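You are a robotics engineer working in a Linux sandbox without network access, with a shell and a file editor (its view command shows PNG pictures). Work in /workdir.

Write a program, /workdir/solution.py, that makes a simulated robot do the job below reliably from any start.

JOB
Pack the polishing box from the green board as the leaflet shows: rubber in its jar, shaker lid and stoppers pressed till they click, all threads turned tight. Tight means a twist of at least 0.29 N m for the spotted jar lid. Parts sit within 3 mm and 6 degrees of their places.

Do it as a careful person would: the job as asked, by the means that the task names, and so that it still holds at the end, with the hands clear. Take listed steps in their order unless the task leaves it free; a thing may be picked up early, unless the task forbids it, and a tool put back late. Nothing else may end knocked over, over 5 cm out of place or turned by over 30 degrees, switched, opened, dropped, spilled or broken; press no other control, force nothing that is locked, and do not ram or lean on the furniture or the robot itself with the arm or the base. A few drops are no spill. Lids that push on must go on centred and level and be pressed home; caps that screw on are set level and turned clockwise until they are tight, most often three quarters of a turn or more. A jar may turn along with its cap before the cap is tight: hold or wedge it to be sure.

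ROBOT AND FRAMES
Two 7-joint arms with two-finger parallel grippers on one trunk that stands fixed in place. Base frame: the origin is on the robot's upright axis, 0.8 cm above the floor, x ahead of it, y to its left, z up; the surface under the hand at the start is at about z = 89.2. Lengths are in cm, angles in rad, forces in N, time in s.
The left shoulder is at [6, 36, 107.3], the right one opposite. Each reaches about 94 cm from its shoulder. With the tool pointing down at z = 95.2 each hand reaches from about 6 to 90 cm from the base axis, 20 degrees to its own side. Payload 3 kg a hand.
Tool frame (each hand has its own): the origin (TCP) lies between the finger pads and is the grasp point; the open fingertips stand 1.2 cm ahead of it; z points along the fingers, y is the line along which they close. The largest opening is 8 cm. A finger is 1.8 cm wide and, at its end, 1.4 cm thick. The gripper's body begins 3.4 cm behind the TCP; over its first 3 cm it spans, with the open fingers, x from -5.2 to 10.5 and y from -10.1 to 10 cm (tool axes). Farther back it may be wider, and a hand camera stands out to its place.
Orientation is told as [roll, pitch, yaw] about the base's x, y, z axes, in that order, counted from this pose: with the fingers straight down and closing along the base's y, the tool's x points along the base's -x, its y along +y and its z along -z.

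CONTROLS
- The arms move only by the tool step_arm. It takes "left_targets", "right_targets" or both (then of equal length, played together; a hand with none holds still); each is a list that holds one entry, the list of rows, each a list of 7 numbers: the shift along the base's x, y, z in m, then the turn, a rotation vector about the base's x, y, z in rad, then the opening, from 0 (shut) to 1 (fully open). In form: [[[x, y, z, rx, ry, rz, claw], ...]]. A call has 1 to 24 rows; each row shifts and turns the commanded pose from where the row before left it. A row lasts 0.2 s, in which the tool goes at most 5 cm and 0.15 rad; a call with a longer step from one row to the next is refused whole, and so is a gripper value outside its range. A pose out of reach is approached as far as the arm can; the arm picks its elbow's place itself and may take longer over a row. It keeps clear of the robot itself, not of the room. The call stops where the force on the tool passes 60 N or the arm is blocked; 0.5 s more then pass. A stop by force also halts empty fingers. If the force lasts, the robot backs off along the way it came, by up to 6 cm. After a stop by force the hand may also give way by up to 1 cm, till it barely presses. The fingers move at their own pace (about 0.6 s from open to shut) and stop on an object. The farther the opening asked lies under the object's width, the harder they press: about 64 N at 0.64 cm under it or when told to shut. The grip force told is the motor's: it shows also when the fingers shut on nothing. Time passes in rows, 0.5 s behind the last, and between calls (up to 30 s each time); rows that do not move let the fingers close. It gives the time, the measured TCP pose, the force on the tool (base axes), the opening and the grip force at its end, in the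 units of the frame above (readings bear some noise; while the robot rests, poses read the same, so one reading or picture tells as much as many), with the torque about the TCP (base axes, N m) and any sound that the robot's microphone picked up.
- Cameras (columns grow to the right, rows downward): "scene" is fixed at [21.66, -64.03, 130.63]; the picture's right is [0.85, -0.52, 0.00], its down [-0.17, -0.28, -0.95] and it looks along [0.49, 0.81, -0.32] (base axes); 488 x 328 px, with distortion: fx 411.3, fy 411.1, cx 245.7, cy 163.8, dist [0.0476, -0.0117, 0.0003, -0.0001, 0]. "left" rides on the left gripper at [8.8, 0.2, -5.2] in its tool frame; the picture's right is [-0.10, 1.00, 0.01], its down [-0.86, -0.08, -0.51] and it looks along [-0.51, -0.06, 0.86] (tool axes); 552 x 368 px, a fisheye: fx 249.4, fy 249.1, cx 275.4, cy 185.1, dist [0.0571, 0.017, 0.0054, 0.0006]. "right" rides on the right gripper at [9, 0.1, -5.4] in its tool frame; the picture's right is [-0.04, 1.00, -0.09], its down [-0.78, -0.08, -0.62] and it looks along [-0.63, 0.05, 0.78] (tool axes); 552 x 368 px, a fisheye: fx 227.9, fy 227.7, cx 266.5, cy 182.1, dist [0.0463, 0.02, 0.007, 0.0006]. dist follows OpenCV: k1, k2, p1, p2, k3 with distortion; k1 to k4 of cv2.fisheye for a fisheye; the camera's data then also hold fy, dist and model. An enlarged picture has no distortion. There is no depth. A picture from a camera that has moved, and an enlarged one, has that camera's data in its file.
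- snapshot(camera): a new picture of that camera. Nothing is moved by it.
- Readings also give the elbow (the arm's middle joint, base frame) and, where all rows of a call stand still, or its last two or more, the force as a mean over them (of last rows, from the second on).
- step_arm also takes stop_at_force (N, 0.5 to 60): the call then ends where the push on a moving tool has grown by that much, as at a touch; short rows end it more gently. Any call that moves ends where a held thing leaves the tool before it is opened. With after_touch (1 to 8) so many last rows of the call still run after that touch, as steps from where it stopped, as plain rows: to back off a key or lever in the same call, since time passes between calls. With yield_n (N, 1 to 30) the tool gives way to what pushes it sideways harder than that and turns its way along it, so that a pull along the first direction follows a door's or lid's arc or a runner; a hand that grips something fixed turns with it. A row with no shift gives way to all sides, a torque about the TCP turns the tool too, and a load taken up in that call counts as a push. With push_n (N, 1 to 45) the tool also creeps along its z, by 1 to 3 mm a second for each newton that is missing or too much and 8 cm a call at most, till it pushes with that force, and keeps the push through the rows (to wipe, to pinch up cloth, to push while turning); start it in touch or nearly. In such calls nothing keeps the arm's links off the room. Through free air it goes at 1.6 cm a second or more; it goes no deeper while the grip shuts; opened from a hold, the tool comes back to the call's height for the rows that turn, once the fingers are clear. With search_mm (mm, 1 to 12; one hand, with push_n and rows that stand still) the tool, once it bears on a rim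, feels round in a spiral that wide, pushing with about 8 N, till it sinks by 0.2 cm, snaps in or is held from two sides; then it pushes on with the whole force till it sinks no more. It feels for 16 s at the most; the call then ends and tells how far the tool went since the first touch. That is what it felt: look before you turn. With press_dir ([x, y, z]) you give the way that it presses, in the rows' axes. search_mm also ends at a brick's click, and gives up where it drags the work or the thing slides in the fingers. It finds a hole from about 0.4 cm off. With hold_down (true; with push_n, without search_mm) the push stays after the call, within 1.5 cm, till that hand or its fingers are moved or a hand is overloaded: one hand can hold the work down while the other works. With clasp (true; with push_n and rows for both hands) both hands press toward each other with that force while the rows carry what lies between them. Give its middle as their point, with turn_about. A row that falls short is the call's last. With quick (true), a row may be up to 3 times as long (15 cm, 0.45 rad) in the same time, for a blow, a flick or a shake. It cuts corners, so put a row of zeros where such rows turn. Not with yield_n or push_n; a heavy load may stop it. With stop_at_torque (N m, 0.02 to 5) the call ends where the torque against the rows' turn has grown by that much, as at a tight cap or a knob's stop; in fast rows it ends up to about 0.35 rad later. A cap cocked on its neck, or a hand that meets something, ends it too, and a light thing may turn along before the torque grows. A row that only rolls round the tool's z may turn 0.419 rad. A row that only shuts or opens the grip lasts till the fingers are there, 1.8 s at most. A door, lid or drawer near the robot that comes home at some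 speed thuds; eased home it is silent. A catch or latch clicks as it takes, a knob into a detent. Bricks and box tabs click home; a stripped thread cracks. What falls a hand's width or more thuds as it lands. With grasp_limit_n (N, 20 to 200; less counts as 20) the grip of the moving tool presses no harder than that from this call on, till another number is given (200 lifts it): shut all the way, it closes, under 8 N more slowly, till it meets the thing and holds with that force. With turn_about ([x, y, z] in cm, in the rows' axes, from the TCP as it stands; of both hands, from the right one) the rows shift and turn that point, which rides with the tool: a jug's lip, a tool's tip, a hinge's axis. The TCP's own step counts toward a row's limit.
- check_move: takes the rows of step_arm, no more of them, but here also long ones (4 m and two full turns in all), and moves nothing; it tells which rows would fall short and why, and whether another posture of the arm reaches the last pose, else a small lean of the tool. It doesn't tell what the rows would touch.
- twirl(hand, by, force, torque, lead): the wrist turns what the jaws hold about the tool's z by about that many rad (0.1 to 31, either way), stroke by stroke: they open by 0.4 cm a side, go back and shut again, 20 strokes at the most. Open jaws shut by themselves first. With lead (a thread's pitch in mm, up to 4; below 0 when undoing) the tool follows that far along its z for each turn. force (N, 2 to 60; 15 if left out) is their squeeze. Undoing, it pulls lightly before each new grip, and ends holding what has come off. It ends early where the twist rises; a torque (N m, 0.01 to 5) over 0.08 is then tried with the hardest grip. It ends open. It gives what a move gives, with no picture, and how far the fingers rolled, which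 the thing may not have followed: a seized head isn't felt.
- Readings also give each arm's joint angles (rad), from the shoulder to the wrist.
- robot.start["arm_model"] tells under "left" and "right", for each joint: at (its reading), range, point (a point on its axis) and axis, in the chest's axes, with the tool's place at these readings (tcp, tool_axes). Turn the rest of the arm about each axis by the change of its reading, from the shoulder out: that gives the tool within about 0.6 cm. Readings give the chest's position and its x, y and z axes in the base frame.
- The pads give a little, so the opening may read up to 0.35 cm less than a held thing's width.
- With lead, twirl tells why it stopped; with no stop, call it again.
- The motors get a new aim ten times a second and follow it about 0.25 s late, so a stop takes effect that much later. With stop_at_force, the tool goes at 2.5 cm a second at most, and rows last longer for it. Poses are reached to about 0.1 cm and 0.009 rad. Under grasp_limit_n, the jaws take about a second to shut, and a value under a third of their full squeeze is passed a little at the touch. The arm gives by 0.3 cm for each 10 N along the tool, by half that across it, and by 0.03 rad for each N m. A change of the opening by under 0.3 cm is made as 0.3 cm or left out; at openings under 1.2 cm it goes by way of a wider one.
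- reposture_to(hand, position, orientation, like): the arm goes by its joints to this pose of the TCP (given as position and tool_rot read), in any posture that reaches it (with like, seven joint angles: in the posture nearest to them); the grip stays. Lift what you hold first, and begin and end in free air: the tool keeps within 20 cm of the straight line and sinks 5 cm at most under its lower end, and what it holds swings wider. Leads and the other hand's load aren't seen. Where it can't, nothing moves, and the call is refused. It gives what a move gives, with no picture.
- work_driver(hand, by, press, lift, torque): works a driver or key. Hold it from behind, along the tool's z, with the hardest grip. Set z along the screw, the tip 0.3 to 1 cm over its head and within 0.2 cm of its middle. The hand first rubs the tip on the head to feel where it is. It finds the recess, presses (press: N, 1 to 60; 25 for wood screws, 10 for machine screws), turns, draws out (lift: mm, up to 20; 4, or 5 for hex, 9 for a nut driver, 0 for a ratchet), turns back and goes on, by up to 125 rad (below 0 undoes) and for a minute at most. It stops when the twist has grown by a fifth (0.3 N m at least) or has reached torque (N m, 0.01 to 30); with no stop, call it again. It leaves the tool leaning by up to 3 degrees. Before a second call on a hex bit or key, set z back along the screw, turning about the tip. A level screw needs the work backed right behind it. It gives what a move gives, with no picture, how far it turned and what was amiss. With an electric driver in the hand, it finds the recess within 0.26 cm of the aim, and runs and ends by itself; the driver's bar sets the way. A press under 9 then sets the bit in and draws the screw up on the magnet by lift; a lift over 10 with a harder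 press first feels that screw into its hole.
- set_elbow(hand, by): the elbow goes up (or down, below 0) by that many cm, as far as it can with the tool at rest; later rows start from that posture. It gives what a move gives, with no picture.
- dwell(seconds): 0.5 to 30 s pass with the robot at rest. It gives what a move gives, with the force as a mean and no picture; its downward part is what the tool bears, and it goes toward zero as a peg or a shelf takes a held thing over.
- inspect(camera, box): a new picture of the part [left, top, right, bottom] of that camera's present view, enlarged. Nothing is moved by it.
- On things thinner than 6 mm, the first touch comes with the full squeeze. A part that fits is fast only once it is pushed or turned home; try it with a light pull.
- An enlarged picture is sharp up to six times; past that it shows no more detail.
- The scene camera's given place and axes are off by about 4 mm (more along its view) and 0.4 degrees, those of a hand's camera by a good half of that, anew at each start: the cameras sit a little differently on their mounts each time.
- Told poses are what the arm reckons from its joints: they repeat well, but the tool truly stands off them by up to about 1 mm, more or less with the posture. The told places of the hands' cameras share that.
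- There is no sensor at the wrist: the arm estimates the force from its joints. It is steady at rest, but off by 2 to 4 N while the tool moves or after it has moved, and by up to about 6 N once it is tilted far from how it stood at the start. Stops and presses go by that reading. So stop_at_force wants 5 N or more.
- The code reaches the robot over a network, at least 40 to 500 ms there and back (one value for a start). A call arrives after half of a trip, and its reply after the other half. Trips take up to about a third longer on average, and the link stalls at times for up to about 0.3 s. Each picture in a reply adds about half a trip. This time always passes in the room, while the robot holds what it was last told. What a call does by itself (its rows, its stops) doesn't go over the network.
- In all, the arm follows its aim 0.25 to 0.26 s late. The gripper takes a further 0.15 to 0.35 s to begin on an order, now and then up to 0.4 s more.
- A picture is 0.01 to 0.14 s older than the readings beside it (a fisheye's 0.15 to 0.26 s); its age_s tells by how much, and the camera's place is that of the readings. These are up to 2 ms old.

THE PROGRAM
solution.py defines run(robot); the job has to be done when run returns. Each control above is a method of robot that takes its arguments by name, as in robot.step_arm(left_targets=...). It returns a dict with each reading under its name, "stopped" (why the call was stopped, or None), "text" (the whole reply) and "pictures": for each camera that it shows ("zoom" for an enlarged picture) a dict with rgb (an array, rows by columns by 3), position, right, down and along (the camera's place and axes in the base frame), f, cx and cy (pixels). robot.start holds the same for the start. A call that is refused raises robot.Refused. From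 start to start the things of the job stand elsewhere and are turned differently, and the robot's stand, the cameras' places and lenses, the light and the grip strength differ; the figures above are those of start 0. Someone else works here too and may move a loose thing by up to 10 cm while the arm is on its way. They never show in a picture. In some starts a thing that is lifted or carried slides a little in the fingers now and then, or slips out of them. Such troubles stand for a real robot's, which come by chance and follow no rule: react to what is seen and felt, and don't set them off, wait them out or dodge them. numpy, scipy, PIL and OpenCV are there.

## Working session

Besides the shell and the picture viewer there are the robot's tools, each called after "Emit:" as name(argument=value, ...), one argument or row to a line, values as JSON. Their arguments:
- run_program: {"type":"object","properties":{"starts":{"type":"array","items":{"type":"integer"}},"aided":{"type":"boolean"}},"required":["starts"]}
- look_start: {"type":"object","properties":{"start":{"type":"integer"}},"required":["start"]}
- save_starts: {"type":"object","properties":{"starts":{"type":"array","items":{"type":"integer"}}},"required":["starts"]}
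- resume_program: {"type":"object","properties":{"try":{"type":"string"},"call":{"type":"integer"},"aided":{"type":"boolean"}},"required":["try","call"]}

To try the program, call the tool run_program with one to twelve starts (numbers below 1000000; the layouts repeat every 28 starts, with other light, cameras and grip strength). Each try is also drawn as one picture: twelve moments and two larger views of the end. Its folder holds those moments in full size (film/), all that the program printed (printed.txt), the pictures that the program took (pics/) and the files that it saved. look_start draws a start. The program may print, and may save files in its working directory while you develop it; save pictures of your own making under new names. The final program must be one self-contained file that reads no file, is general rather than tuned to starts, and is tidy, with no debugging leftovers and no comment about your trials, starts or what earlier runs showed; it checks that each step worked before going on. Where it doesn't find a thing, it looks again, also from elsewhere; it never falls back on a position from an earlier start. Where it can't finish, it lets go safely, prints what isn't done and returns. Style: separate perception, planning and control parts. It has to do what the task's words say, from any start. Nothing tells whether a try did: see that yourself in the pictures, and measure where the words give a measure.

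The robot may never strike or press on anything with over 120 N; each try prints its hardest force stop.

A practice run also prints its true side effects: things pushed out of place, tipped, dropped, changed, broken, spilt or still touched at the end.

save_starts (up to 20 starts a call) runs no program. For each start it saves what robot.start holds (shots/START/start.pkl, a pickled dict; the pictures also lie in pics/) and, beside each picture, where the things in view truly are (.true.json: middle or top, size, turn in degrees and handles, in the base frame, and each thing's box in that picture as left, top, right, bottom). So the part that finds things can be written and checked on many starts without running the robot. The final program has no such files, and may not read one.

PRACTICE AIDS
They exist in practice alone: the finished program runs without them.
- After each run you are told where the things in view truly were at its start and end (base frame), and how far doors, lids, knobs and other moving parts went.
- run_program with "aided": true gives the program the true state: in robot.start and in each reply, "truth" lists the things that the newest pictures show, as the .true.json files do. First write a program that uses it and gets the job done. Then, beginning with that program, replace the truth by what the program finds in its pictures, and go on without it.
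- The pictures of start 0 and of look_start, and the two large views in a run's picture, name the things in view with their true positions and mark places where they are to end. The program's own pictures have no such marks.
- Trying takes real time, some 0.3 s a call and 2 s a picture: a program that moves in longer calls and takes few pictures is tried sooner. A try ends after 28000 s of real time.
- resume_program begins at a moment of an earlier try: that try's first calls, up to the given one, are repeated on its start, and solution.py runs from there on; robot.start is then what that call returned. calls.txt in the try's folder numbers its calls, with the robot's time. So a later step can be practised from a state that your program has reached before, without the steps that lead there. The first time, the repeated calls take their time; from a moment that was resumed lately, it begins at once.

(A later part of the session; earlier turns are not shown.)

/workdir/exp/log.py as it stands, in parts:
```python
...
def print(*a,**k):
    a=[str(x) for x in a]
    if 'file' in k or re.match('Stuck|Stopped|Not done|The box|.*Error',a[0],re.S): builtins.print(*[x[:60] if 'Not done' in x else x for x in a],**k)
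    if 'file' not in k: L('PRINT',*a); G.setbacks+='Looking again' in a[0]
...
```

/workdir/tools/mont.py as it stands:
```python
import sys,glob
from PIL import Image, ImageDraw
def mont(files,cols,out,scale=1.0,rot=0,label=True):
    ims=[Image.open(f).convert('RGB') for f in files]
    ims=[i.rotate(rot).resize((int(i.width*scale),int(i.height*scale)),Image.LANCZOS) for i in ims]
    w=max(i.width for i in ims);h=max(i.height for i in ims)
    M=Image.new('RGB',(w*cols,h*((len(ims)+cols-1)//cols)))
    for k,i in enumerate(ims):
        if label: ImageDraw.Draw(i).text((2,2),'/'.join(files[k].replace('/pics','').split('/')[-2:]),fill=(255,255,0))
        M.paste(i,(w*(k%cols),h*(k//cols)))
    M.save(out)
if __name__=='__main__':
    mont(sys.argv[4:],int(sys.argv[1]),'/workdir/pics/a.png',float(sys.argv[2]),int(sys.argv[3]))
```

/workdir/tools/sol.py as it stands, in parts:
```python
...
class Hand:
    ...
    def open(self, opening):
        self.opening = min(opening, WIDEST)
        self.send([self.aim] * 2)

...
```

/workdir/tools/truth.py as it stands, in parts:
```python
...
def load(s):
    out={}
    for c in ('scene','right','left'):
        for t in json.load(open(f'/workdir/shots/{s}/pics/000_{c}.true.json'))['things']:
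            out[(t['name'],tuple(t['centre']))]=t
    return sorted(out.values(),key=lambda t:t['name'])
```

Emit:
run_program(
  starts=[200,201,202,203,204,205,206,207,208,209,210,211],
)

```text
start 200: the program ran to its end; ended at 1197 s after 660 calls; force stops 0; side effects: none; picture: runs/062_start200/film.png
truly, at the start (base frame, cm): stone polish bottle middle [81.9, -32.6, 95.6], turned 116.0 degrees; stone spirit bottle middle [97.6, -39.5, 91.4], turned 62.0 degrees; stone oil bottle middle [76.1, -29.0, 95.6], turned -77.0 degrees; small rubber jar middle [65.4, 24.7, 92.9], turned 169.0 degrees; small polishing rubber middle [80.4, 26.8, 91.1], turned -16.0 degrees; pumice shaker middle [62.2, 5.0, 92.9], turned -126.0 degrees; short polish brush middle [56.0, 15.8, 96.9], turned 59.0 degrees; shellac stick middle [70.9, -27.0, 91.3], turned 100.0 degrees; small cork block middle [76.7, -40.0, 92.5], turned -90.0 degrees; cork stopper middle [57.3, -27.5, 90.6], turned 23.0 degrees; cork stopper middle [65.9, -41.8, 90.4], turned 84.0 degrees; cork stopper middle [57.5, -31.1, 90.4], turned 86.0 degrees; spotted jar lid middle [67.4, 13.9, 91.4], turned 148.0 degrees; shaker lid middle [77.2, 16.1, 91.2], turned -60.0 degrees; fitted polishing box middle [71.5, -9.6, 93.2], turned -79.0 degrees; baize work board middle [71.7, -9.6, 91.4], turned -79.0 degrees
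truly, at the end (base frame, cm): stone polish bottle middle [74.3, -1.1, 96.8], turned 110.0 degrees; stone spirit bottle middle [75.7, -8.3, 96.8], turned 122.0 degrees; stone oil bottle middle [77.0, -14.9, 96.8], turned 20.0 degrees; small rubber jar middle [66.3, -3.2, 96.3], turned 15.0 degrees; small polishing rubber middle [66.4, -3.0, 96.0], turned 34.0 degrees; pumice shaker middle [67.2, -10.1, 95.5], turned 126.0 degrees; short polish brush middle [78.1, -18.8, 98.1], turned -10.0 degrees; shellac stick middle [73.8, -19.5, 95.3], turned 101.0 degrees; small cork block middle [68.6, -17.5, 95.3], turned -79.0 degrees; cork stopper middle [77.0, -14.9, 101.8], turned 67.0 degrees; cork stopper middle [75.7, -8.3, 101.8], turned -87.0 degrees; cork stopper middle [74.3, -1.1, 101.8], turned -127.0 degrees; spotted jar lid middle [66.3, -3.2, 99.3], turned 83.0 degrees; shaker lid middle [67.2, -10.1, 97.5], turned -109.0 degrees; lid middle [75.5, 51.7, 103.6], turned -65.0 degrees; polish dish middle [64.7, 40.6, 91.2], turned -68.0 degrees
The box is packed.

start 201: the program ran to its end; ended at 1468 s after 684 calls; force stops 0; side effects: none; picture: runs/062_start201/film.png
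truly, at the start (base frame, cm): stone polish bottle middle [63.6, -30.0, 95.7], turned -67.0 degrees; stone spirit bottle middle [62.3, -36.2, 95.7], turned 169.0 degrees; stone oil bottle middle [56.6, -30.1, 95.7], turned 167.0 degrees; small rubber jar middle [59.6, 18.5, 94.2], turned 153.0 degrees; small polishing rubber middle [65.4, 10.4, 93.6], turned 124.0 degrees; pumice shaker middle [50.9, 10.2, 93.0], turned -78.0 degrees; short polish brush middle [53.8, 17.2, 97.1], turned -72.0 degrees; shellac stick middle [49.6, -26.2, 91.5], turned 137.0 degrees; small cork block middle [53.2, -37.8, 93.0], turned 167.0 degrees; cork stopper middle [45.7, -23.0, 92.3], turned 178.0 degrees; cork stopper middle [40.3, -33.6, 91.9], turned 130.0 degrees; cork stopper middle [40.4, -23.0, 90.7], turned 163.0 degrees; spotted jar lid middle [78.3, 16.1, 90.9], turned -168.0 degrees; shaker lid middle [72.1, 10.1, 91.4], turned -148.0 degrees; checked polishing rubber middle [72.1, 27.5, 91.9]; polish dish middle [63.6, 40.5, 91.2], turned -35.0 degrees
truly, at the end (base frame, cm): stone polish bottle middle [63.1, -2.7, 96.9], turned -38.0 degrees; stone spirit bottle middle [61.7, -10.0, 96.9], turned -172.0 degrees; stone oil bottle middle [60.4, -16.5, 96.9], turned -173.0 degrees; small rubber jar middle [54.9, -1.7, 96.4], turned 75.0 degrees; small polishing rubber middle [54.6, -1.6, 96.2], turned 102.0 degrees; pumice shaker middle [53.2, -8.5, 95.6], turned -129.0 degrees; short polish brush middle [59.9, -20.3, 98.2], turned 93.0 degrees; shellac stick middle [55.7, -19.6, 95.4], turned 169.0 degrees; small cork block middle [51.7, -15.7, 95.4], turned -101.0 degrees; cork stopper middle [63.1, -2.7, 101.9], turned -133.0 degrees; cork stopper middle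 [61.7, -10.0, 101.9], turned 170.0 degrees; cork stopper middle [60.4, -16.5, 101.9], turned -168.0 degrees; spotted jar lid middle [54.9, -1.7, 99.5], turned 129.0 degrees; shaker lid middle [53.2, -8.5, 97.6], turned -178.0 degrees; polish dish middle [63.6, 40.5, 91.2], turned -35.0 degrees
Looking again: the rubber is not where it was.
The box is packed.

start 202: the program ran to its end; ended at 34 s after 13 calls; force stops 0; side effects: none; picture: runs/062_start202/film.png
truly, at the start (base frame, cm): stone polish bottle middle [81.8, -8.7, 96.5], turned 169.0 degrees; stone spirit bottle middle [75.7, -16.7, 96.5], turned -85.0 degrees; stone oil bottle middle [75.1, -10.2, 96.5], turned -111.0 degrees; small rubber jar middle [88.5, 23.1, 95.0], turned -93.0 degrees; small polishing rubber middle [76.2, 25.3, 94.3], turned -169.0 degrees; pumice shaker middle [70.5, 30.8, 93.8], turned -128.0 degrees; short polish brush middle [71.6, 36.0, 97.9], turned 3.0 degrees; shellac stick middle [66.7, -7.4, 92.2], turned 143.0 degrees; small cork block middle [70.6, -18.9, 93.8], turned 150.0 degrees; cork stopper middle [56.0, -13.7, 91.5], turned 111.0 degrees; cork stopper middle [59.2, 4.1, 91.5], turned -172.0 degrees; cork stopper middle [60.4, -18.9, 91.5], turned -121.0 degrees; spotted jar lid middle [83.1, 34.3, 92.3], turned -145.0 degrees; shaker lid middle [83.7, 46.9, 90.9], turned -127.0 degrees; fitted polishing box middle [75.1, 9.3, 94.1], turned -102.0 degrees; baize work board middle [75.3, 9.2, 92.3], turned -102.0 degrees
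truly, at the end (base frame, cm): stone polish bottle middle [81.8, -8.7, 96.5], turned 169.0 degrees; stone spirit bottle middle [75.7, -16.7, 96.5], turned -85.0 degrees; stone oil bottle middle [75.1, -10.2, 96.5], turned -111.0 degrees; small rubber jar middle [88.5, 23.1, 95.0], turned -93.0 degrees; small polishing rubber middle [76.2, 25.3, 94.3], turned -169.0 degrees; pumice shaker middle [70.5, 30.8, 93.8], turned -128.0 degrees; short polish brush middle [71.6, 36.0, 97.9], turned 3.0 degrees; shellac stick middle [66.7, -7.4, 92.2], turned 143.0 degrees; small cork block middle [70.6, -18.9, 93.8], turned 150.0 degrees; cork stopper middle [56.0, -13.7, 91.5], turned 111.0 degrees; cork stopper middle [59.2, 4.1, 91.5], turned -172.0 degrees; cork stopper middle [60.4, -18.9, 91.5], turned -121.0 degrees; spotted jar lid middle [83.1, 34.3, 92.3], turned -145.0 degrees; shaker lid middle [83.7, 46.9, 90.9], turned -127.0 degrees
Stopped: the box was not found.
Not done: jar, rubber, spotted jar lid, shaker, shaker lid, shellac stick, cork block, polish bottle, spirit bottle, oil bottle, stopper of the polish bottle, stopper of the spirit bottle, stopper of the oil bottle, brush

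start 203: the program ran to its end; ended at 1047 s after 537 calls; force stops 0; side effects: none; picture: runs/062_start203/film.png
truly, at the start (base frame, cm): stone polish bottle middle [55.3, -16.9, 95.7], turned 70.0 degrees; stone spirit bottle middle [63.6, -18.0, 95.7], turned -29.0 degrees; stone oil bottle middle [62.0, -8.2, 95.7], turned 2.0 degrees; small rubber jar middle [59.0, 41.9, 93.0], turned 73.0 degrees; small polishing rubber middle [63.7, 26.0, 93.5], turned 67.0 degrees; pumice shaker middle [76.4, 38.4, 91.8], turned 24.0 degrees; short polish brush middle [57.3, 34.9, 97.1], turned -86.0 degrees; shellac stick middle [54.9, -6.8, 91.4], turned 69.0 degrees; small cork block middle [44.7, -3.7, 92.5], turned 5.0 degrees; cork stopper middle [39.3, -16.4, 90.6], turned 80.0 degrees; cork stopper middle [46.4, 1.8, 90.7], turned 110.0 degrees; cork stopper middle [40.6, -8.4, 90.7], turned -129.0 degrees; spotted jar lid middle [68.7, 39.8, 90.3], turned 121.0 degrees; shaker lid middle [57.6, 27.7, 91.3], turned 13.0 degrees; fitted polishing box middle [61.7, 8.2, 93.3], turned -100.0 degrees; baize work board middle [61.9, 8.2, 91.5], turned -100.0 degrees
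truly, at the end (base frame, cm): stone polish bottle middle [67.4, 15.1, 96.9], turned 100.0 degrees; stone spirit bottle middle [66.2, 7.9, 96.9], turned 102.0 degrees; stone oil bottle middle [65.0, 1.4, 96.9], turned 2.0 degrees; small rubber jar middle [59.3, 16.0, 96.4], turned -30.0 degrees; small polishing rubber middle [59.1, 16.0, 96.1], turned 38.0 degrees; pumice shaker middle [57.6, 9.3, 95.6], turned 5.0 degrees; short polish brush middle [64.7, -2.7, 98.2], turned -166.0 degrees; shellac stick middle [60.5, -1.9, 95.4], turned 170.0 degrees; small cork block middle [56.2, 1.9, 95.4], turned 80.0 degrees; cork stopper middle [66.2, 7.9, 101.9], turned -51.0 degrees; cork stopper middle [67.4, 15.1, 101.9], turned -10.0 degrees; cork stopper middle [65.0, 1.4, 101.9], turned -52.0 degrees; spotted jar lid middle [59.3, 16.0, 99.4], turned -112.0 degrees; shaker lid middle [57.6, 9.3, 97.6], turned -67.0 degrees
The box is packed.

start 204: the program ran to its end; ended at 1074 s after 557 calls; force stops 0; side effects: none; picture: runs/062_start204/film.png
truly, at the start (base frame, cm): stone polish bottle middle [67.2, -15.0, 95.9], turned 127.0 degrees; stone spirit bottle middle [66.6, -26.0, 95.9], turned 118.0 degrees; stone oil bottle middle [47.5, -18.7, 95.9], turned -129.0 degrees; small rubber jar middle [71.9, 26.7, 94.4], turned -76.0 degrees; small polishing rubber middle [88.7, 29.8, 92.5], turned -57.0 degrees; pumice shaker middle [64.3, 21.9, 93.2], turned -24.0 degrees; short polish brush middle [65.1, 32.4, 97.3], turned -55.0 degrees; shellac stick middle [55.7, -12.9, 91.7], turned 114.0 degrees; small cork block middle [57.1, -21.0, 93.2], turned 98.0 degrees; cork stopper middle [60.3, -15.5, 92.1], turned 180.0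 degrees; cork stopper middle [40.6, -18.3, 90.9], turned 162.0 degrees; cork stopper middle [45.0, -7.5, 90.9], turned -35.0 degrees; spotted jar lid middle [73.4, 35.5, 91.2], turned -42.0 degrees; shaker lid middle [80.1, 26.1, 91.6], turned -36.0 degrees; fitted polishing box middle [64.6, 5.5, 93.5], turned -110.0 degrees; baize work board middle [64.8, 5.4, 91.7], turned -110.0 degrees
truly, at the end (base frame, cm): stone polish bottle middle [71.6, 11.2, 97.1], turned 48.0 degrees; stone spirit bottle middle [69.1, 4.3, 97.1], turned -112.0 degrees; stone oil bottle middle [66.7, -1.9, 97.1], turned -102.0 degrees; small rubber jar middle [63.5, 13.5, 96.6], turned 148.0 degrees; small polishing rubber middle [63.4, 13.6, 96.3], turned 66.0 degrees; pumice shaker middle [60.8, 7.1, 95.8], turned -164.0 degrees; short polish brush middle [65.6, -5.8, 98.4], turned -165.0 degrees; shellac stick middle [61.5, -4.3, 95.6], turned 160.0 degrees; small cork block middle [58.0, 0.2, 95.6], turned 70.0 degrees; cork stopper middle [66.7, -1.9, 102.1], turned -141.0 degrees; cork stopper middle [69.1, 4.3, 102.1], turned -139.0 degrees; cork stopper middle [71.6, 11.2, 102.1], turned 104.0 degrees; spotted jar lid middle [63.5, 13.5, 99.7], turned 27.0 degrees; shaker lid middle [60.8, 7.1, 97.8], turned -96.0 degrees
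The box is packed.

start 205: the program ran to its end; ended at 1294 s after 604 calls; force stops 0; side effects: none; picture: runs/062_start205/film.png
truly, at the start (base frame, cm): stone polish bottle middle [59.1, -39.1, 97.1], turned 117.0 degrees; stone spirit bottle middle [53.7, -48.7, 97.1], turned 54.0 degrees; stone oil bottle middle [50.5, -37.7, 97.1], turned 101.0 degrees; small rubber jar middle [73.2, -6.2, 95.6], turned 44.0 degrees; small polishing rubber middle [69.1, 4.3, 94.9], turned -60.0 degrees; pumice shaker middle [59.3, 0.4, 94.4], turned -100.0 degrees; short polish brush middle [62.4, 6.2, 98.5], turned -94.0 degrees; shellac stick middle [45.4, -33.5, 92.8], turned 129.0 degrees; small cork block middle [43.2, -47.9, 93.9], turned 27.0 degrees; cork stopper middle [34.9, -22.6, 92.1], turned 137.0 degrees; cork stopper middle [31.0, -23.0, 92.0], turned -71.0 degrees; cork stopper middle [32.7, -39.5, 93.3], turned -95.0 degrees; spotted jar lid middle [77.1, 2.6, 92.7], turned 45.0 degrees; shaker lid middle [88.4, -0.8, 91.5], turned 11.0 degrees; leaflet middle [79.3, -34.0, 104.2], turned -118.0 degrees; fitted polishing box middle [57.4, -20.4, 94.7], turned -120.0 degrees
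truly, at the end (base frame, cm): stone polish bottle middle [65.0, -15.7, 98.3], turned 147.0 degrees; stone spirit bottle middle [61.4, -22.1, 98.3], turned 88.0 degrees; stone oil bottle middle [58.1, -27.9, 98.3], turned 112.0 degrees; small rubber jar middle [57.7, -12.2, 97.8], turned -13.0 degrees; small polishing rubber middle [57.7, -12.3, 97.5], turned -170.0 degrees; pumice shaker middle [54.0, -17.9, 97.0], turned -176.0 degrees; short polish brush middle [56.4, -31.6, 99.6], turned -123.0 degrees; shellac stick middle [52.8, -29.4, 96.8], turned 150.0 degrees; small cork block middle [50.0, -24.4, 96.8], turned 60.0 degrees; cork stopper middle [58.1, -27.9, 103.3], turned 43.0 degrees; cork stopper middle [61.4, -22.1, 103.3], turned -17.0 degrees; cork stopper middle [65.0, -15.7, 103.3], turned -66.0 degrees; spotted jar lid middle [57.7, -12.2, 100.8], turned 94.0 degrees; shaker lid middle [54.0, -17.9, 99.0], turned 84.0 degrees
The box is packed.

start 206: the program ran to its end; ended at 1125 s after 590 calls; force stops 0; side effects: none; picture: runs/062_start206/film.png
truly, at the start (base frame, cm): stone polish bottle middle [73.9, 4.2, 95.8], turned 6.0 degrees; stone spirit bottle middle [55.2, 11.2, 95.8], turned -161.0 degrees; stone oil bottle middle [69.0, -2.1, 95.8], turned 105.0 degrees; small rubber jar middle [77.5, 40.0, 94.3], turned 122.0 degrees; small polishing rubber middle [70.3, 38.3, 93.7], turned -109.0 degrees; pumice shaker middle [89.2, 46.6, 91.9], turned -68.0 degrees; short polish brush middle [62.3, 46.0, 97.1], turned -102.0 degrees; shellac stick middle [63.3, 3.3, 91.6], turned 56.0 degrees; small cork block middle [71.6, -11.6, 91.0], turned -14.0 degrees; cork stopper middle [54.6, 3.0, 92.0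], turned -164.0 degrees; cork stopper middle [75.5, -2.4, 92.0], turned -171.0 degrees; cork stopper middle [58.4, -4.3, 92.0], turned -177.0 degrees; spotted jar lid middle [72.5, 53.9, 91.0], turned 96.0 degrees; shaker lid middle [82.7, 51.0, 91.0], turned 151.0 degrees; fitted polishing box middle [69.1, 22.3, 93.4], turned -97.0 degrees; baize work board middle [69.3, 22.2, 91.6], turned -97.0 degrees
truly, at the end (base frame, cm): stone polish bottle middle [74.4, 29.4, 97.0], turned 29.0 degrees; stone spirit bottle middle [73.6, 22.2, 97.0], turned -158.0 degrees; stone oil bottle middle [72.7, 15.6, 97.0], turned 118.0 degrees; small rubber jar middle [66.3, 29.7, 96.5], turned 89.0 degrees; small polishing rubber middle [66.3, 29.5, 96.3], turned -130.0 degrees; pumice shaker middle [64.9, 23.1, 95.7], turned -25.0 degrees; short polish brush middle [72.7, 11.4, 98.3], turned 172.0 degrees; shellac stick middle [68.3, 12.1, 95.5], turned 82.0 degrees; small cork block middle [63.9, 15.6, 95.5], turned -97.0 degrees; cork stopper middle [73.6, 22.2, 102.0], turned 149.0 degrees; cork stopper middle [74.4, 29.4, 102.0], turned 92.0 degrees; cork stopper middle [72.7, 15.6, 102.0], turned 71.0 degrees; spotted jar lid middle [66.3, 29.7, 99.6], turned -132.0 degrees; shaker lid middle [64.9, 23.1, 97.7], turned -147.0 degrees
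The box is packed.

start 207: the program ran to its end; ended at 1279 s after 696 calls; force stops 0; side effects: none; picture: runs/062_start207/film.png
truly, at the start (base frame, cm): stone polish bottle middle [65.7, -13.8, 95.3], turned 13.0 degrees; stone spirit bottle middle [63.6, -22.0, 95.3], turned 136.0 degrees; stone oil bottle middle [59.5, -9.9, 95.3], turned -89.0 degrees; small rubber jar middle [73.6, 19.5, 93.8], turned -64.0 degrees; small polishing rubber middle [65.0, 40.2, 92.0], turned 96.0 degrees; pumice shaker middle [77.6, 31.0, 92.6], turned -85.0 degrees; short polish brush middle [58.5, 32.1, 96.7], turned 52.0 degrees; shellac stick middle [55.6, -11.5, 91.1], turned 144.0 degrees; small cork block middle [56.1, -18.4, 92.6], turned -160.0 degrees; cork stopper middle [43.6, -19.1, 91.5], turned 120.0 degrees; cork stopper middle [41.0, -5.1, 90.3], turned 179.0 degrees; cork stopper middle [48.2, -19.0, 91.5], turned 19.0 degrees; spotted jar lid middle [58.4, 26.7, 91.1], turned -172.0 degrees; shaker lid middle [83.6, 36.8, 89.8], turned -27.0 degrees; checked polishing rubber middle [77.1, 41.9, 91.5]; fitted polishing box middle [61.3, 5.3, 92.9], turned -103.0 degrees
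truly, at the end (base frame, cm): stone polish bottle middle [67.5, 11.8, 96.5], turned -80.0 degrees; stone spirit bottle middle [65.9, 4.6, 96.5], turned 145.0 degrees; stone oil bottle middle [64.3, -1.9, 96.5], turned -72.0 degrees; small rubber jar middle [59.5, 13.0, 96.0], turned 164.0 degrees; small polishing rubber middle [59.5, 13.1, 95.8], turned -6.0 degrees; pumice shaker middle [57.5, 6.4, 95.2], turned -157.0 degrees; short polish brush middle [63.7, -6.0, 97.8], turned -29.0 degrees; shellac stick middle [59.5, -4.9, 95.0], turned 166.0 degrees; small cork block middle [55.6, -0.9, 95.0], turned -103.0 degrees; cork stopper middle [65.9, 4.6, 101.5], turned 147.0 degrees; cork stopper middle [64.3, -1.9, 101.5], turned 173.0 degrees; cork stopper middle [67.5, 11.8, 101.5], turned 46.0 degrees; spotted jar lid middle [59.5, 13.0, 99.1], turned -149.0 degrees; shaker lid middle [57.5, 6.4, 97.2], turned -52.0 degrees
The box is packed.

start 208: the program ran to its end; ended at 1147 s after 619 calls; force stops 0; side effects: none; picture: runs/062_start208/film.png
truly, at the start (base frame, cm): stone polish bottle middle [31.5, -27.9, 92.2], turned -117.0 degrees; stone spirit bottle middle [55.8, -49.7, 91.9], turned 153.0 degrees; stone oil bottle middle [35.2, -21.5, 91.6], turned 63.0 degrees; small rubber jar middle [77.2, -1.5, 94.5], turned 168.0 degrees; small polishing rubber middle [71.1, 0.2, 93.9], turned -49.0 degrees; pumice shaker middle [74.0, 19.7, 91.6], turned 155.0 degrees; short polish brush middle [64.7, 11.3, 97.3], turned -36.0 degrees; shellac stick middle [53.4, -29.4, 91.8], turned -95.0 degrees; small cork block middle [50.2, -38.5, 93.3], turned -62.0 degrees; cork stopper middle [44.7, -17.5, 91.0], turned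 75.0 degrees; cork stopper middle [48.1, -29.9, 92.2], turned 86.0 degrees; cork stopper middle [65.1, -33.0, 92.2], turned -70.0 degrees; spotted jar lid middle [82.2, 4.4, 91.8], turned -60.0 degrees; shaker lid middle [91.6, 6.7, 90.5], turned 84.0 degrees; fitted polishing box middle [63.1, -13.5, 93.6], turned -117.0 degrees; baize work board middle [63.3, -13.6, 91.8], turned -117.0 degrees
truly, at the end (base frame, cm): stone polish bottle middle [70.5, -8.5, 97.2], turned 66.0 degrees; stone spirit bottle middle [67.2, -15.0, 97.2], turned 89.0 degrees; stone oil bottle middle [64.3, -21.0, 97.2], turned 80.0 degrees; small rubber jar middle [62.8, -5.4, 96.7], turned -109.0 degrees; small polishing rubber middle [62.9, -5.6, 96.5], turned -124.0 degrees; pumice shaker middle [59.4, -11.4, 95.9], turned 56.0 degrees; short polish brush middle [62.9, -24.8, 98.5], turned -63.0 degrees; shellac stick middle [58.9, -22.8, 95.7], turned 154.0 degrees; small cork block middle [56.0, -18.0, 95.7], turned -116.0 degrees; cork stopper middle [64.3, -21.0, 102.2], turned 158.0 degrees; cork stopper middle [70.5, -8.5, 102.2], turned -140.0 degrees; cork stopper middle [67.2, -15.0, 102.2], turned -6.0 degrees; spotted jar lid middle [62.8, -5.4, 99.8], turned -147.0 degrees; shaker lid middle [59.4, -11.4, 97.9], turned 173.0 degrees
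The box is packed.

start 209: the program ran to its end; ended at 1225 s after 557 calls; force stops 0; side effects: none; picture: runs/062_start209/film.png
truly, at the start (base frame, cm): stone polish bottle middle [66.5, -28.4, 95.4], turned -16.0 degrees; stone spirit bottle middle [65.5, -44.9, 91.3], turned 170.0 degrees; stone oil bottle middle [64.1, -21.4, 95.4], turned -61.0 degrees; small rubber jar middle [79.6, 8.4, 93.9], turned 23.0 degrees; small polishing rubber middle [83.8, 24.2, 92.0], turned 96.0 degrees; pumice shaker middle [75.0, 22.1, 92.7], turned 16.0 degrees; short polish brush middle [69.8, 22.1, 96.8], turned -84.0 degrees; shellac stick middle [56.5, -19.3, 91.1], turned 128.0 degrees; small cork block middle [58.7, -28.8, 92.7], turned -37.0 degrees; cork stopper middle [43.0, -26.8, 90.4], turned -83.0 degrees; cork stopper middle [45.4, -17.7, 90.4], turned 116.0 degrees; cork stopper middle [49.9, -13.7, 91.6], turned -6.0 degrees; spotted jar lid middle [73.8, 29.6, 90.0], turned -66.0 degrees; shaker lid middle [93.6, 11.9, 89.8], turned -104.0 degrees; fitted polishing box middle [67.3, -4.7, 93.0], turned -114.0 degrees; leaflet middle [90.6, -15.4, 102.6], turned -114.0 degrees
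truly, at the end (base frame, cm): stone polish bottle middle [74.7, 0.6, 96.6], turned -101.0 degrees; stone spirit bottle middle [71.6, -6.1, 96.6], turned -20.0 degrees; stone oil bottle middle [68.8, -12.2, 96.6], turned -55.0 degrees; small rubber jar middle [66.8, 3.4, 96.1], turned -110.0 degrees; small polishing rubber middle [67.0, 3.3, 95.9], turned -70.0 degrees; pumice shaker middle [63.7, -2.7, 95.3], turned -18.0 degrees; short polish brush middle [67.5, -16.1, 97.9], turned 156.0 degrees; shellac stick middle [63.4, -14.2, 95.1], turned -24.0 degrees; small cork block middle [60.4, -9.5, 95.1], turned -115.0 degrees; cork stopper middle [71.6, -6.1, 101.6], turned -68.0 degrees; cork stopper middle [68.8, -12.2, 101.6], turned 32.0 degrees; cork stopper middle [74.7, 0.6, 101.6], turned -151.0 degrees; spotted jar lid middle [66.8, 3.4, 99.1], turned -9.0 degrees; shaker lid middle [63.7, -2.7, 97.3], turned -18.0 degrees
The box is packed.

start 210: the program ran to its end; ended at 1350 s after 604 calls; force stops 0; side effects: none; picture: runs/062_start210/film.png
truly, at the start (base frame, cm): stone polish bottle middle [77.3, -11.8, 96.3], turned -41.0 degrees; stone spirit bottle middle [70.2, -26.4, 92.1], turned 166.0 degrees; stone oil bottle middle [59.5, 6.1, 96.3], turned -82.0 degrees; small rubber jar middle [86.4, 26.5, 94.8], turned -120.0 degrees; small polishing rubber middle [86.2, 36.8, 94.1], turned 38.0 degrees; pumice shaker middle [68.7, 30.7, 93.6], turned -61.0 degrees; short polish brush middle [72.6, 37.8, 97.7], turned -118.0 degrees; shellac stick middle [67.3, -3.5, 92.0], turned 52.0 degrees; small cork block middle [60.8, -17.2, 93.2], turned 69.0 degrees; cork stopper middle [49.4, -9.4, 91.3], turned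 -129.0 degrees; cork stopper middle [58.1, -2.2, 92.5], turned 88.0 degrees; cork stopper middle [53.3, -18.5, 91.3], turned -141.0 degrees; spotted jar lid middle [75.4, 45.2, 90.9], turned -64.0 degrees; shaker lid middle [83.3, 45.5, 90.7], turned 90.0 degrees
truly, at the end (base frame, cm): stone polish bottle middle [80.4, 17.1, 97.5], turned -97.0 degrees; stone spirit bottle middle [78.3, 10.1, 97.5], turned -51.0 degrees; stone oil bottle middle [76.5, 3.6, 97.5], turned 31.0 degrees; small rubber jar middle [72.4, 18.8, 97.0], turned 75.0 degrees; small polishing rubber middle [72.4, 18.7, 96.7], turned -141.0 degrees; pumice shaker middle [69.9, 12.3, 96.2], turned -87.0 degrees; short polish brush middle [75.7, -0.3, 98.8], turned -87.0 degrees; shellac stick middle [71.4, 0.9, 96.0], turned 74.0 degrees; small cork block middle [67.8, 5.2, 96.0], turned 74.0 degrees; cork stopper middle [78.3, 10.1, 102.5], turned -120.0 degrees; cork stopper middle [80.4, 17.1, 102.5], turned 92.0 degrees; cork stopper middle [76.5, 3.6, 102.5], turned 23.0 degrees; spotted jar lid middle [72.4, 18.8, 100.0], turned -60.0 degrees; shaker lid middle [69.9, 12.3, 98.2], turned -36.0 degrees
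Looking again: the shellac stick is not where it was.
The box is packed.

start 211: the program ran to its end; ended at 1281 s after 669 calls; force stops 0; side effects: none; picture: runs/062_start211/film.png
truly, at the start (base frame, cm): stone polish bottle middle [75.5, -6.1, 95.9], turned 136.0 degrees; stone spirit bottle middle [74.6, -13.3, 95.9], turned 16.0 degrees; stone oil bottle middle [70.1, -3.3, 95.9], turned -142.0 degrees; small rubber jar middle [90.2, 33.9, 94.4], turned 12.0 degrees; small polishing rubber middle [77.6, 42.5, 93.7], turned -58.0 degrees; pumice shaker middle [71.2, 32.7, 93.2], turned -123.0 degrees; short polish brush middle [72.7, 41.0, 97.3], turned -58.0 degrees; shellac stick middle [66.1, -4.8, 91.6], turned 134.0 degrees; small cork block middle [66.8, -18.2, 91.1], turned 13.0 degrees; cork stopper middle [57.0, -12.5, 90.9], turned 78.0 degrees; cork stopper middle [58.8, 6.4, 92.1], turned 67.0 degrees; cork stopper middle [54.5, -1.0, 90.9], turned -177.0 degrees; spotted jar lid middle [82.5, 35.1, 91.7], turned -86.0 degrees; shaker lid middle [98.7, 38.6, 90.3], turned -6.0 degrees; fitted polishing box middle [74.1, 14.1, 93.5], turned -106.0 degrees; baize work board middle [74.3, 14.0, 91.7], turned -106.0 degrees
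truly, at the end (base frame, cm): stone polish bottle middle [80.7, 20.3, 97.1], turned -173.0 degrees; stone spirit bottle middle [78.6, 13.3, 97.1], turned 140.0 degrees; stone oil bottle middle [76.8, 6.9, 97.1], turned -78.0 degrees; small rubber jar middle [72.5, 22.1, 96.6], turned 33.0 degrees; small polishing rubber middle [72.5, 22.0, 96.3], turned -140.0 degrees; pumice shaker middle [70.3, 15.6, 95.8], turned -123.0 degrees; short polish brush middle [75.9, 2.9, 98.4], turned 104.0 degrees; shellac stick middle [71.8, 4.1, 95.6], turned -16.0 degrees; small cork block middle [68.0, 8.4, 95.6], turned -106.0 degrees; cork stopper middle [78.6, 13.3, 102.1], turned 32.0 degrees; cork stopper middle [80.7, 20.3, 102.1], turned 101.0 degrees; cork stopper middle [76.8, 6.9, 102.1], turned 47.0 degrees; spotted jar lid middle [72.5, 22.1, 99.6], turned -164.0 degrees; shaker lid middle [70.3, 15.6, 97.8], turned 69.0 degrees
The box is packed.
```

```bash
cd /workdir && cat runs/062_start202/calls.txt; ls runs/062_start202/pics; ./py tools/mont.py 3 0.8 0 runs/062_start202/pics/*.png; sed -n 1,160p src/35_box.py
```

```text
1 3.1 s step_arm
2 6.2 s step_arm
3 6.3 s snapshot
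4 11.2 s step_arm
5 16.3 s step_arm
6 16.4 s snapshot
7 21.3 s step_arm
8 24.4 s step_arm
9 24.5 s snapshot
10 27.4 s step_arm
11 30.5 s step_arm
12 30.6 s snapshot
13 33.4 s step_arm
000_left.json
000_left.png
000_right.json
000_right.png
000_scene.json
000_scene.png
004_right.json
004_right.png
009_left.json
009_left.png
013_right.json
013_right.png
017_left.json
017_left.png

def pocket_edges(names, spacing):
    return joined(POCKETS[name].edge(DECK, spacing) for name in names)


def find_baize(views, height):
    """The rough pose of the green board in wide pictures, or None."""
    cells = grid(np.arange(10, 130), np.arange(-90, 90), [height])
    votes = []
    for view in views:
        red, green, blue = np.log(cv2.GaussianBlur(view.rgb, (0, 0), 1).astype(np.float32) + 8).transpose(2, 0, 1)
        greenness = np.clip((green - 0.6 * red - 0.4 * blue - 0.08) / 0.08, 0, 1) * (green > red) * (green > blue)
        votes.append(sample(greenness, view.project(cells)) * view.shows(cells))
    votes = np.sqrt(np.mean(votes, 0)).reshape(120, 180).astype(np.float32)
    best, found = 0.25, None
    for yaw in np.radians(np.arange(-180, 0, 2)):
        local = abs(grid(np.arange(-36, 37), np.arange(-36, 37), [0]) @ turn(yaw * Z))[:, :2]
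        baize = (local < np.array(BAIZE_SIZE) / 2).all(1)
        free = baize & (local > np.array(BOX_SIZE[:2]) / 2).any(1)
        border = ~baize & (local < np.array(BAIZE_SIZE) / 2 + 4).all(1)
        match = cv2.filter2D(votes, -1, (free / free.sum() - border / free.sum()).reshape(73, 73))
        if match.max() > best:
            best, found = match.max(), Pose(cells[match.argmax()], turn(yaw * Z))
    return found


def board_edges(spacing):
    return joined([area.edge(area.height, spacing) for area in RACKS]
                  + [hole.edge(hole.rim, spacing) for hole in RACK_HOLES]
                  + [area.edge(0, 3 * spacing) for area in (BOARD, BAIZE)])


def search_drawing(guess, points, tangents, view, shifts, yaws):
    """Of these shifts and turns of a set of edges, the pose at which the view shows them best."""
    poses = [guess.turned(turn(yaw * Z)) for yaw in np.radians(yaws)]
    votes = np.array([edge_votes(view, pose.apply(points), tangents @ pose.R.T, shifts, 0.3) for pose in poses])
    which, shift = np.unravel_index(votes.argmax(), votes.shape)
    return poses[which].shifted(shifts[shift])


def find_box(view, guess):
    """The empty box's pose from its pockets in one picture, searched near the guess, or None."""
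    sight = guess.apply(DECK * Z) - view.pose.p
    places = grid(steps(-5, 5, 0.4), steps(-5, 5, 0.4), [0])
    shifts = np.vstack([places + rise * sight / sight[2] for rise in (-2, -0.7, 0.7, 2)])
    box = search_drawing(guess, *pocket_edges(POCKETS, 1.2), view, shifts, np.r_[-12:13:2, 168:193:2])
    box, match = fit_drawing(box, *pocket_edges(POCKETS, 0.3), [view], (10, 10, 8, 6, 4, 3, 2), 5.0)
    return box if match > 0.5 else None


def fit_drawing(pose, points, tangents, views, reaches, rise, hidden=None):
    """Fits place and heading of a level set of edges, whose height may be off by about rise.

    Gives the pose and the share of the edges that were found.
    """
    start, match = pose, 0.0
    stiffness = np.array([0.01, 0.01, (3 / rise) ** 2, 1.0])
    seen = [view.shows(pose.apply(points)) for view in views]
    if hidden:
        seen = [shown & ~hidden(pose.apply(points), view.pose.p) for view, shown in zip(views, seen)]
    if np.sum(seen) < 25:
        return pose, match
    for reach in reaches:
        rows, misfits, weights = [], [], []
        for view, shown in zip(views, seen):
            placed = pose.apply(points[shown])
            slopes, misfit, weight = edge_equations(view, placed, tangents[shown] @ pose.R.T, reach)
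            rows.append(np.c_[slopes, np.cross(placed - pose.p, slopes)[:, 2]])
            misfits.append(misfit)
            weights.append(weight)
        rows, misfits, weights = np.vstack(rows), np.concatenate(misfits), np.concatenate(weights)
        change = np.linalg.solve(rows.T * weights @ rows + np.diag(stiffness),
                                 rows.T @ (weights * misfits) + stiffness * np.r_[start.p - pose.p, 0])
        pose, match = pose.turned(turn(change[3] * Z)).shifted(change[:3]), weights.mean()
    return pose, match


def box_edges(scene, spacing):
    """The box's rim and those of its empty pockets."""
    empty = set(POCKETS) - {step.kind.name for step in scene.done}
    return joined([WALLS.edge(WALLS.height, 2.5 * spacing), INSET.edge(INSET.rim, 2.5 * spacing)]
                  + [POCKETS[name].edge(DECK, spacing) for name in sorted(empty)])


def fit_frame(scene, guess, edges, view):
    """The pose of box or board, with these edges, within a few mm of the guess; and the match."""
    return fit_drawing(guess, *edges, [view], 1.2 + np.geomspace(0.4, 0.06, 6) * view.scale, 0.005, scene.hides)


def track_frame(scene, last, edges, view):
    """The pose of box or board, which may have been pushed some way since it was last seen; or None."""
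    seen = ~scene.hides(last.apply(edges[0]), view.pose.p)
    shifts = grid(steps(-4, 4, 0.25), steps(-4, 4, 0.25), [0])
    guess = search_drawing(last, *(values[seen][::3] for values in edges), view, shifts, np.arange(-8, 9))
    pose, match = max((fit_frame(scene, start, edges, view) for start in (last, guess)), key=lambda fit: fit[1])
    return pose if match > 0.45 else None


def find_leaflet(views, guess):
    """The pose of the leaflet, searched near the guess, or None."""
    points, tangents = polygon_points(LEAFLET.corners, 0.5)
    shifts = grid(steps(-8, 8, 0.4), steps(-4, 4, 0.4), [0]) @ guess.R.T
    poses = [guess.turned(turn(yaw * Z)) for yaw in np.radians(np.arange(-10, 11, 2))]
    votes = np.zeros((len(poses), len(shifts)))
    for (k, pose), view in itertools.product(enumerate(poses), views):
        rim = points[view.shows(pose.apply(points))][::3]
        sides = (pose.apply(rim + step * unit(rim)) + shifts[:, None] for step in (-0.5, 0.5))
        inner, outer = (sample(view.smooth[..., 0], view.project(side)) for side in sides)
        votes[k] += np.log((inner + 10) / (outer + 10)).clip(0, 0.8).sum(1)
    which, shift = np.unravel_index(votes.argmax(), votes.shape)
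    pose, match = fit_drawing(poses[which].shifted(shifts[shift]), points, tangents, views, (6, 4, 3, 3), 0.1)
    return pose if match > 0.25 else None


def colours_at(views, points):
    return np.vstack([sample(view.rgb, view.project(points[view.shows(points)])) for view in views])


def white_balance(views, leaflet):
    """The gains for a camera's colours that give the leaflet's paper the tint at which the paints are told."""
    sheet = grid(steps(-1, 1, 0.02), steps(-1, 1, 0.03))[:, [0, 1, 1]] * LEAFLET.half
    colours = colours_at(views, leaflet.apply(sheet))
    if len(colours) < 200:
        return np.ones(3)
    paper = np.median(colours[colours.min(1) >= np.percentile(colours.min(1), 60)], 0) + 1
    return (PAPER * paper.mean() / paper).clip(0.8, 1.25)


def exposure(views, board):
    """How many times too bright a camera shows the baize, if that is beyond what the paints allow for; else 1."""
    places = grid(steps(-27, 27, 0.5), steps(-11, 11, 0.5), [0])
    ratio = np.median(colours_at(views, board.apply(places[abs(places[:, 0]) > 15])).mean(1)) / BAIZE_BRIGHTNESS
    return 1.0 if 0.67 < ratio < 1.4 else ratio


def calibrate(views, box):
    """Finds how a hand's camera truly sits, from its views of the box, whose height is known.

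    Gives the camera's offset from its told pose, and the box's pose.
    """
    points, tangents = pocket_edges(POCKETS, 0.25)
    sightings = []
    for view in views:
        pose, match = fit_drawing(box, points, tangents, [view], (22, 22, 16, 12, 8, 6, 4, 3, 2), 5.0)
        if match > 0.5:
            seen = view.shows(pose.apply(points))
            sightings.append((view, points[seen], *view.snap(pose.apply(points[seen]), tangents[seen] @ pose.R.T, 2)))

    def unpack(x):
        return Pose(x[:3], turn(x[3:6])), box.turned(turn(x[8] * Z)).shifted([x[6], x[7], 0])

    def misfits(x):
        offset, pose = unpack(x)
        pixels = [clear * np.sum((view.project(pose.apply(local), view.told * offset) - found) * across, -1)
                  for view, local, found, across, clear in sightings]
        return np.concatenate(pixels + [x / spread])

    spread = np.array([0.3, 0.3, 0.3, 0.006, 0.006, 0.006, 2, 2, 0.1])
    return unpack(optimize.least_squares(misfits, np.zeros(9), x_scale=spread, loss="soft_l1").x)
```

View /workdir/pics/a.png

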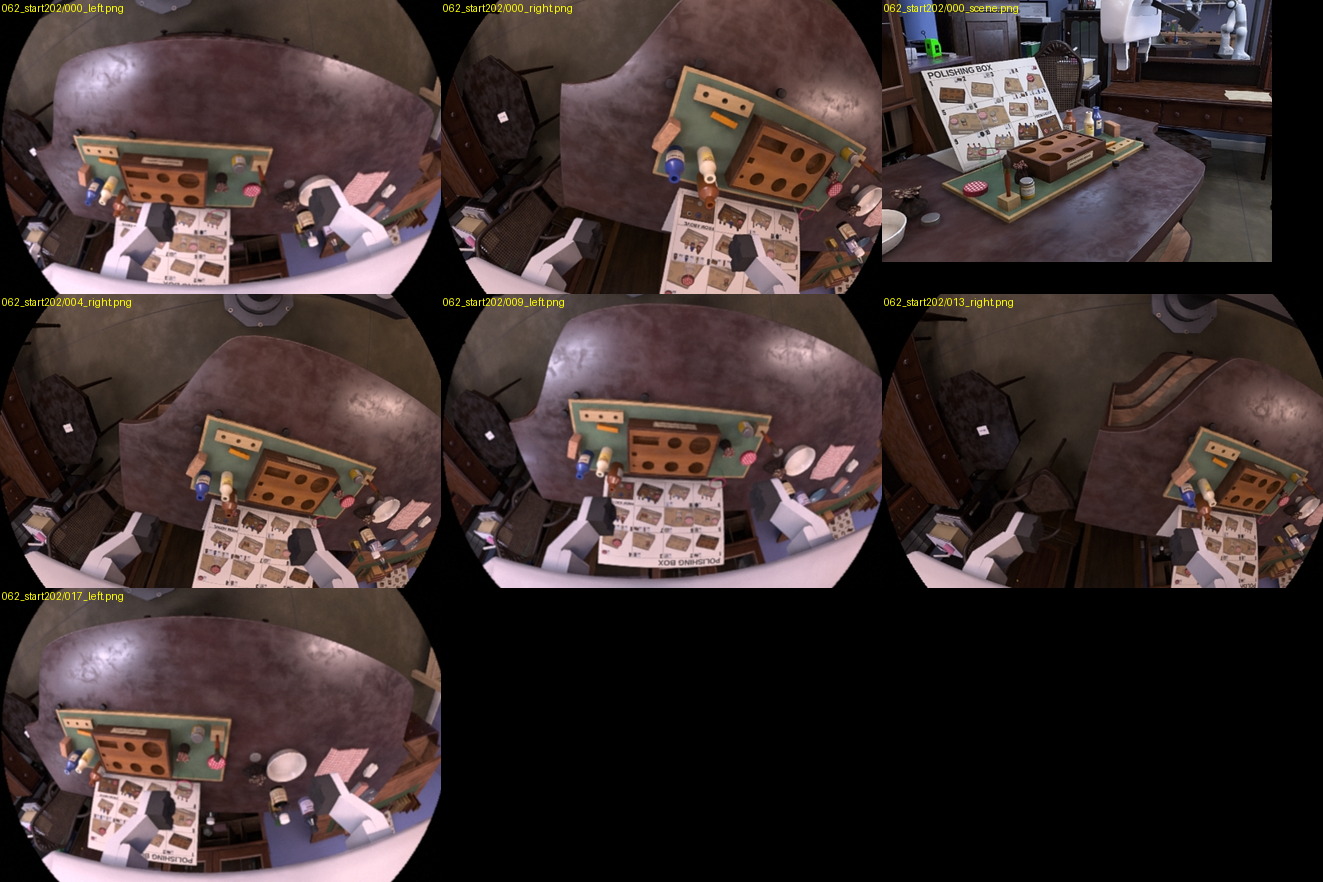

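```bash
cd /workdir && ls shots | sort -n | tr '\n' ' '; echo; ls runs/*/start.pkl | wc -l; cat tools/ev.py | head -50; df -h . | tail -1; python3 -c "
import json;print(json.load(open('shots/199/pics/000_scene.true.json')))" | cut -c1-600; sed -n 1,75p src/30_view.py
```

```text
0 1 2 3 4 5 6 7 8 9 10 11 12 13 14 15 16 17 18 19 20 21 22 23 24 25 26 27 28 29 32 40 56 60 181 190 199 1012 100000 
183
import sys,pickle,glob,json,os
sys.path.insert(0,'/workdir/tools')
from sol import *
from show import sheet
from PIL import Image
cv2.setNumThreads(1); np.set_printoptions(precision=2,suppress=True,linewidth=200)
P=lambda x:x and Pose(*x)
ALLSTEPS=STEPS
def step_of(s,p): return min((x for x in STEPS if x.kind is p.kind),key=lambda x:norm((s.box*x.place).p-p.pose.p))
def events(d):
    f=open(f'/workdir/runs/{d}/events.pkl','rb'); out=[]
    while True:
        try: e=pickle.load(f); e['run']=d; out.append(e)
        except EOFError: break
    V=[e for e in out if e['kind']=='view']; F=sorted(glob.glob(f'/workdir/runs/{d}/pics/*_zoom.png'),key=lambda f:int(os.path.basename(f).split('_')[0]))
    for e,f in zip(V[::-1],F[::-1]): e['file']=f[:-4]
    return out
def runs(*pats): return [os.path.basename(d) for p in pats for d in sorted(glob.glob(f'/workdir/runs/{p}*')) if os.path.exists(d+'/events.pkl')]
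def scene_of(e):
    s=Scene(); s.board=P(e.get('board',e['box'])); s.box,s.leaflet=P(e['box']),P(e['leaflet'])
    for p,(a,b) in zip(s.parts,e['parts']): p.pose=P(a); p.packed=step_of(s,p) if b else None
    if 'clutter' in e: s.clutter=e['clutter'].astype(float)
    return s
def view_of(e):
    b=e['file']; d=json.load(open(b+'.json')); d=d.get('camera',d) if 'position' not in d else d
    d['rgb']=np.array(Image.open(b+'.png').convert('RGB')); v=View(d,e['hand'],P(e['tool']),e['opening']); v.scale=e['scale']; v.pose=v.told*P(e['hands'][e['hand']][2]); v.gains=e.get('gains',{}).get(e['hand'],v.gains); return v
def true_of(e,part,near=None):
    T=[t for n,t in e['truth'].items() if n.rstrip('012')==part.kind.name]
    return min(T,key=lambda t:norm((near if near is not None else part.pose.p)-t['centre']))
def draw(v,*items,gamma=.8):
    im=np.ascontiguousarray((255*(v.rgb/255.)**gamma).astype(np.uint8))
    for pts,c in items:
        for q in v.project(pts): cv2.circle(im,(int(q[0]*16),int(q[1]*16)),18,c,-1,cv2.LINE_AA,4)
    return im
def arms_of(d):
    st=pickle.load(open(f'/workdir/runs/{d}/start.pkl','rb')); return {h:ArmModel(st['arm_model'][h],np.array(st['chest position'])) for h in HANDS}
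/dev/vda        252G  4.1G   78G   6% /
{'time_s': 0.0, 'things': [{'name': 'stone polish bottle', 'centre': [66.4, -21.8, 96.8], 'size': [4.6, 4.6, 9.8], 'yaw': -93.0, 'tilt': 0, 'foot_top_z': [91.9, 101.7], 'box': [266, 159, 285, 192]}, {'name': 'stone spirit bottle', 'centre': [65.6, -41.9, 92.7], 'size': [4.0, 4.0, 9.8], 'yaw': -18.0, 'tilt': 90, 'foot_top_z': [90.4, 95.0], 'box': [294, 172, 324, 183]}, {'name': 'stone oil bottle', 'centre': [41.4, -16.3, 92.4], 'size': [3.4, 3.4, 9.8], 'yaw': 70.0, 'tilt': 90, 'foot_top_z': [90.1, 94.7], 'box': [347, 208, 395, 234]}, {'name': 'small rubber jar', 'centre': [72.6, 16.2, 95.3], 's

# ======================================================================================
# Perception
# ======================================================================================

CHANNELS = np.array([[0.4, 0.4, 0.2], [1.2, -1.2, 0], [0, 1.2, -1.2]], np.float32)


class View:
    """A picture with its camera, and the pose and opening of the hand that carries it."""

    def __init__(self, picture, hand=None, tool=None, opening=0.0, distance=42.0):
        self.rgb = np.ascontiguousarray(picture["rgb"])
        self.told = Pose(picture["position"], np.c_[picture["right"], picture["down"], picture["along"]])
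        self.pose, self.gains = self.told, np.ones(3)
        self.focal = np.array([picture["f"], picture.get("fy", picture["f"])])
        self.centre = np.array([picture["cx"], picture["cy"]])
        self.size = np.array(self.rgb.shape[1::-1])
        self.model, self.dist = picture.get("model"), picture.get("dist")
        self.hand, self.tool, self.opening, self.scale = hand, tool, opening, picture["f"] / distance
        self.smooth = cv2.GaussianBlur(self.rgb.astype(np.float32), (0, 0), 0.7) @ CHANNELS.T
        self.maps = {}

    def project(self, points, pose=None):
        q = (pose or self.pose).local(points)
        if self.model == "fisheye":
            r = np.maximum(norm(q[..., :2]), 1e-9)
            angle = np.minimum(np.arctan2(r, q[..., 2]), 1.5)
            scale = angle * np.polyval([*self.dist[::-1], 1], angle ** 2) / r
        else:
            scale = 1 / np.maximum(q[..., 2], 0.1)
            if self.model:
                r2 = np.minimum((norm(q[..., :2]) * scale) ** 2, 2)
                scale = scale * (1 + self.dist[0] * r2 + self.dist[1] * r2 ** 2)
        return q[..., :2] * scale[..., None] * self.focal + self.centre

    def cast(self, pixels, heights):
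        """The points at these heights that the pixels of an enlarged picture show."""
        rays = np.c_[(pixels - self.centre) / self.focal, np.ones(len(pixels))] @ self.pose.R.T
        return self.pose.p + rays * ((heights - self.pose.p[2]) / rays[:, 2])[:, None]

    def scale_at(self, point):
        """Pixels per cm at this point."""
        return self.focal[0] / max(self.pose.local(point)[2], 1.0)

    def frames(self, points):
        pixels = self.project(points)
        return ((pixels > 3) & (pixels < self.size - 4)).all(-1)

    def stencil(self, points, width):
        """A mask of the pixels within about width cm of the points."""
        mask = np.zeros(self.rgb.shape[:2], np.uint8)
        columns, rows = np.round(self.project(points[self.frames(points)])).astype(int).T
        mask[rows, columns] = 1
        return cv2.dilate(mask, disc(width * self.scale + 0.5))

    def shows(self, points):
        """Which points lie inside the picture and are not behind the camera's own hand."""
        seen = self.frames(points)
        if self.tool is not None:
            low, high = np.array(finger_boxes(self.opening) + [PALM]).transpose(1, 0, 2)
            seen &= ~crosses_box(self.tool.local(points)[..., None, :], self.tool.local(self.pose.p),
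                                 low - 0.12, high + 0.12).any(-1)
        return seen

    def snap(self, points, tangents, reach):
        """Looks across each edge point for the nearest clear edge within reach pixels.

        Gives the pixels found, the edges' normals in the picture and weights from 0 to 1.
        """
        pixels = self.project(points)
        along = unit(self.project(points + 0.01 * tangents) - pixels)
        across = along[:, ::-1] * [1, -1]
        offsets = np.arange(-np.ceil(reach) - 2, np.ceil(reach) + 2.1, 0.5)
        spots = (pixels[:, None, None] + offsets[:, None, None] * across[:, None, None]
```

Emit:
save_starts(
  starts=[202,500,501,502,503,504,505,506,507,508,509,510,511,512,513,514,515,516,517,518],
)

```text
shots/202: start.pkl, pics/000_scene.true.json, pics/000_right.true.json, pics/000_left.true.json
shots/500: start.pkl, pics/000_scene.true.json, pics/000_right.true.json, pics/000_left.true.json
shots/501: start.pkl, pics/000_scene.true.json, pics/000_right.true.json, pics/000_left.true.json
shots/502: start.pkl, pics/000_scene.true.json, pics/000_right.true.json, pics/000_left.true.json
shots/503: start.pkl, pics/000_scene.true.json, pics/000_right.true.json, pics/000_left.true.json
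shots/504: start.pkl, pics/000_scene.true.json, pics/000_right.true.json, pics/000_left.true.json
shots/505: start.pkl, pics/000_scene.true.json, pics/000_right.true.json, pics/000_left.true.json
shots/506: start.pkl, pics/000_scene.true.json, pics/000_right.true.json, pics/000_left.true.json
shots/507: start.pkl, pics/000_scene.true.json, pics/000_right.true.json, pics/000_left.true.json
shots/508: start.pkl, pics/000_scene.true.json, pics/000_right.true.json, pics/000_left.true.json
shots/509: start.pkl, pics/000_scene.true.json, pics/000_right.true.json, pics/000_left.true.json
shots/510: start.pkl, pics/000_scene.true.json, pics/000_right.true.json, pics/000_left.true.json
shots/511: start.pkl, pics/000_scene.true.json, pics/000_right.true.json, pics/000_left.true.json
shots/512: start.pkl, pics/000_scene.true.json, pics/000_right.true.json, pics/000_left.true.json
shots/513: start.pkl, pics/000_scene.true.json, pics/000_right.true.json, pics/000_left.true.json
shots/514: start.pkl, pics/000_scene.true.json, pics/000_right.true.json, pics/000_left.true.json
shots/515: start.pkl, pics/000_scene.true.json, pics/000_right.true.json, pics/000_left.true.json
shots/516: start.pkl, pics/000_scene.true.json, pics/000_right.true.json, pics/000_left.true.json
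shots/517: start.pkl, pics/000_scene.true.json, pics/000_right.true.json, pics/000_left.true.json
shots/518: start.pkl, pics/000_scene.true.json, pics/000_right.true.json, pics/000_left.true.json
```

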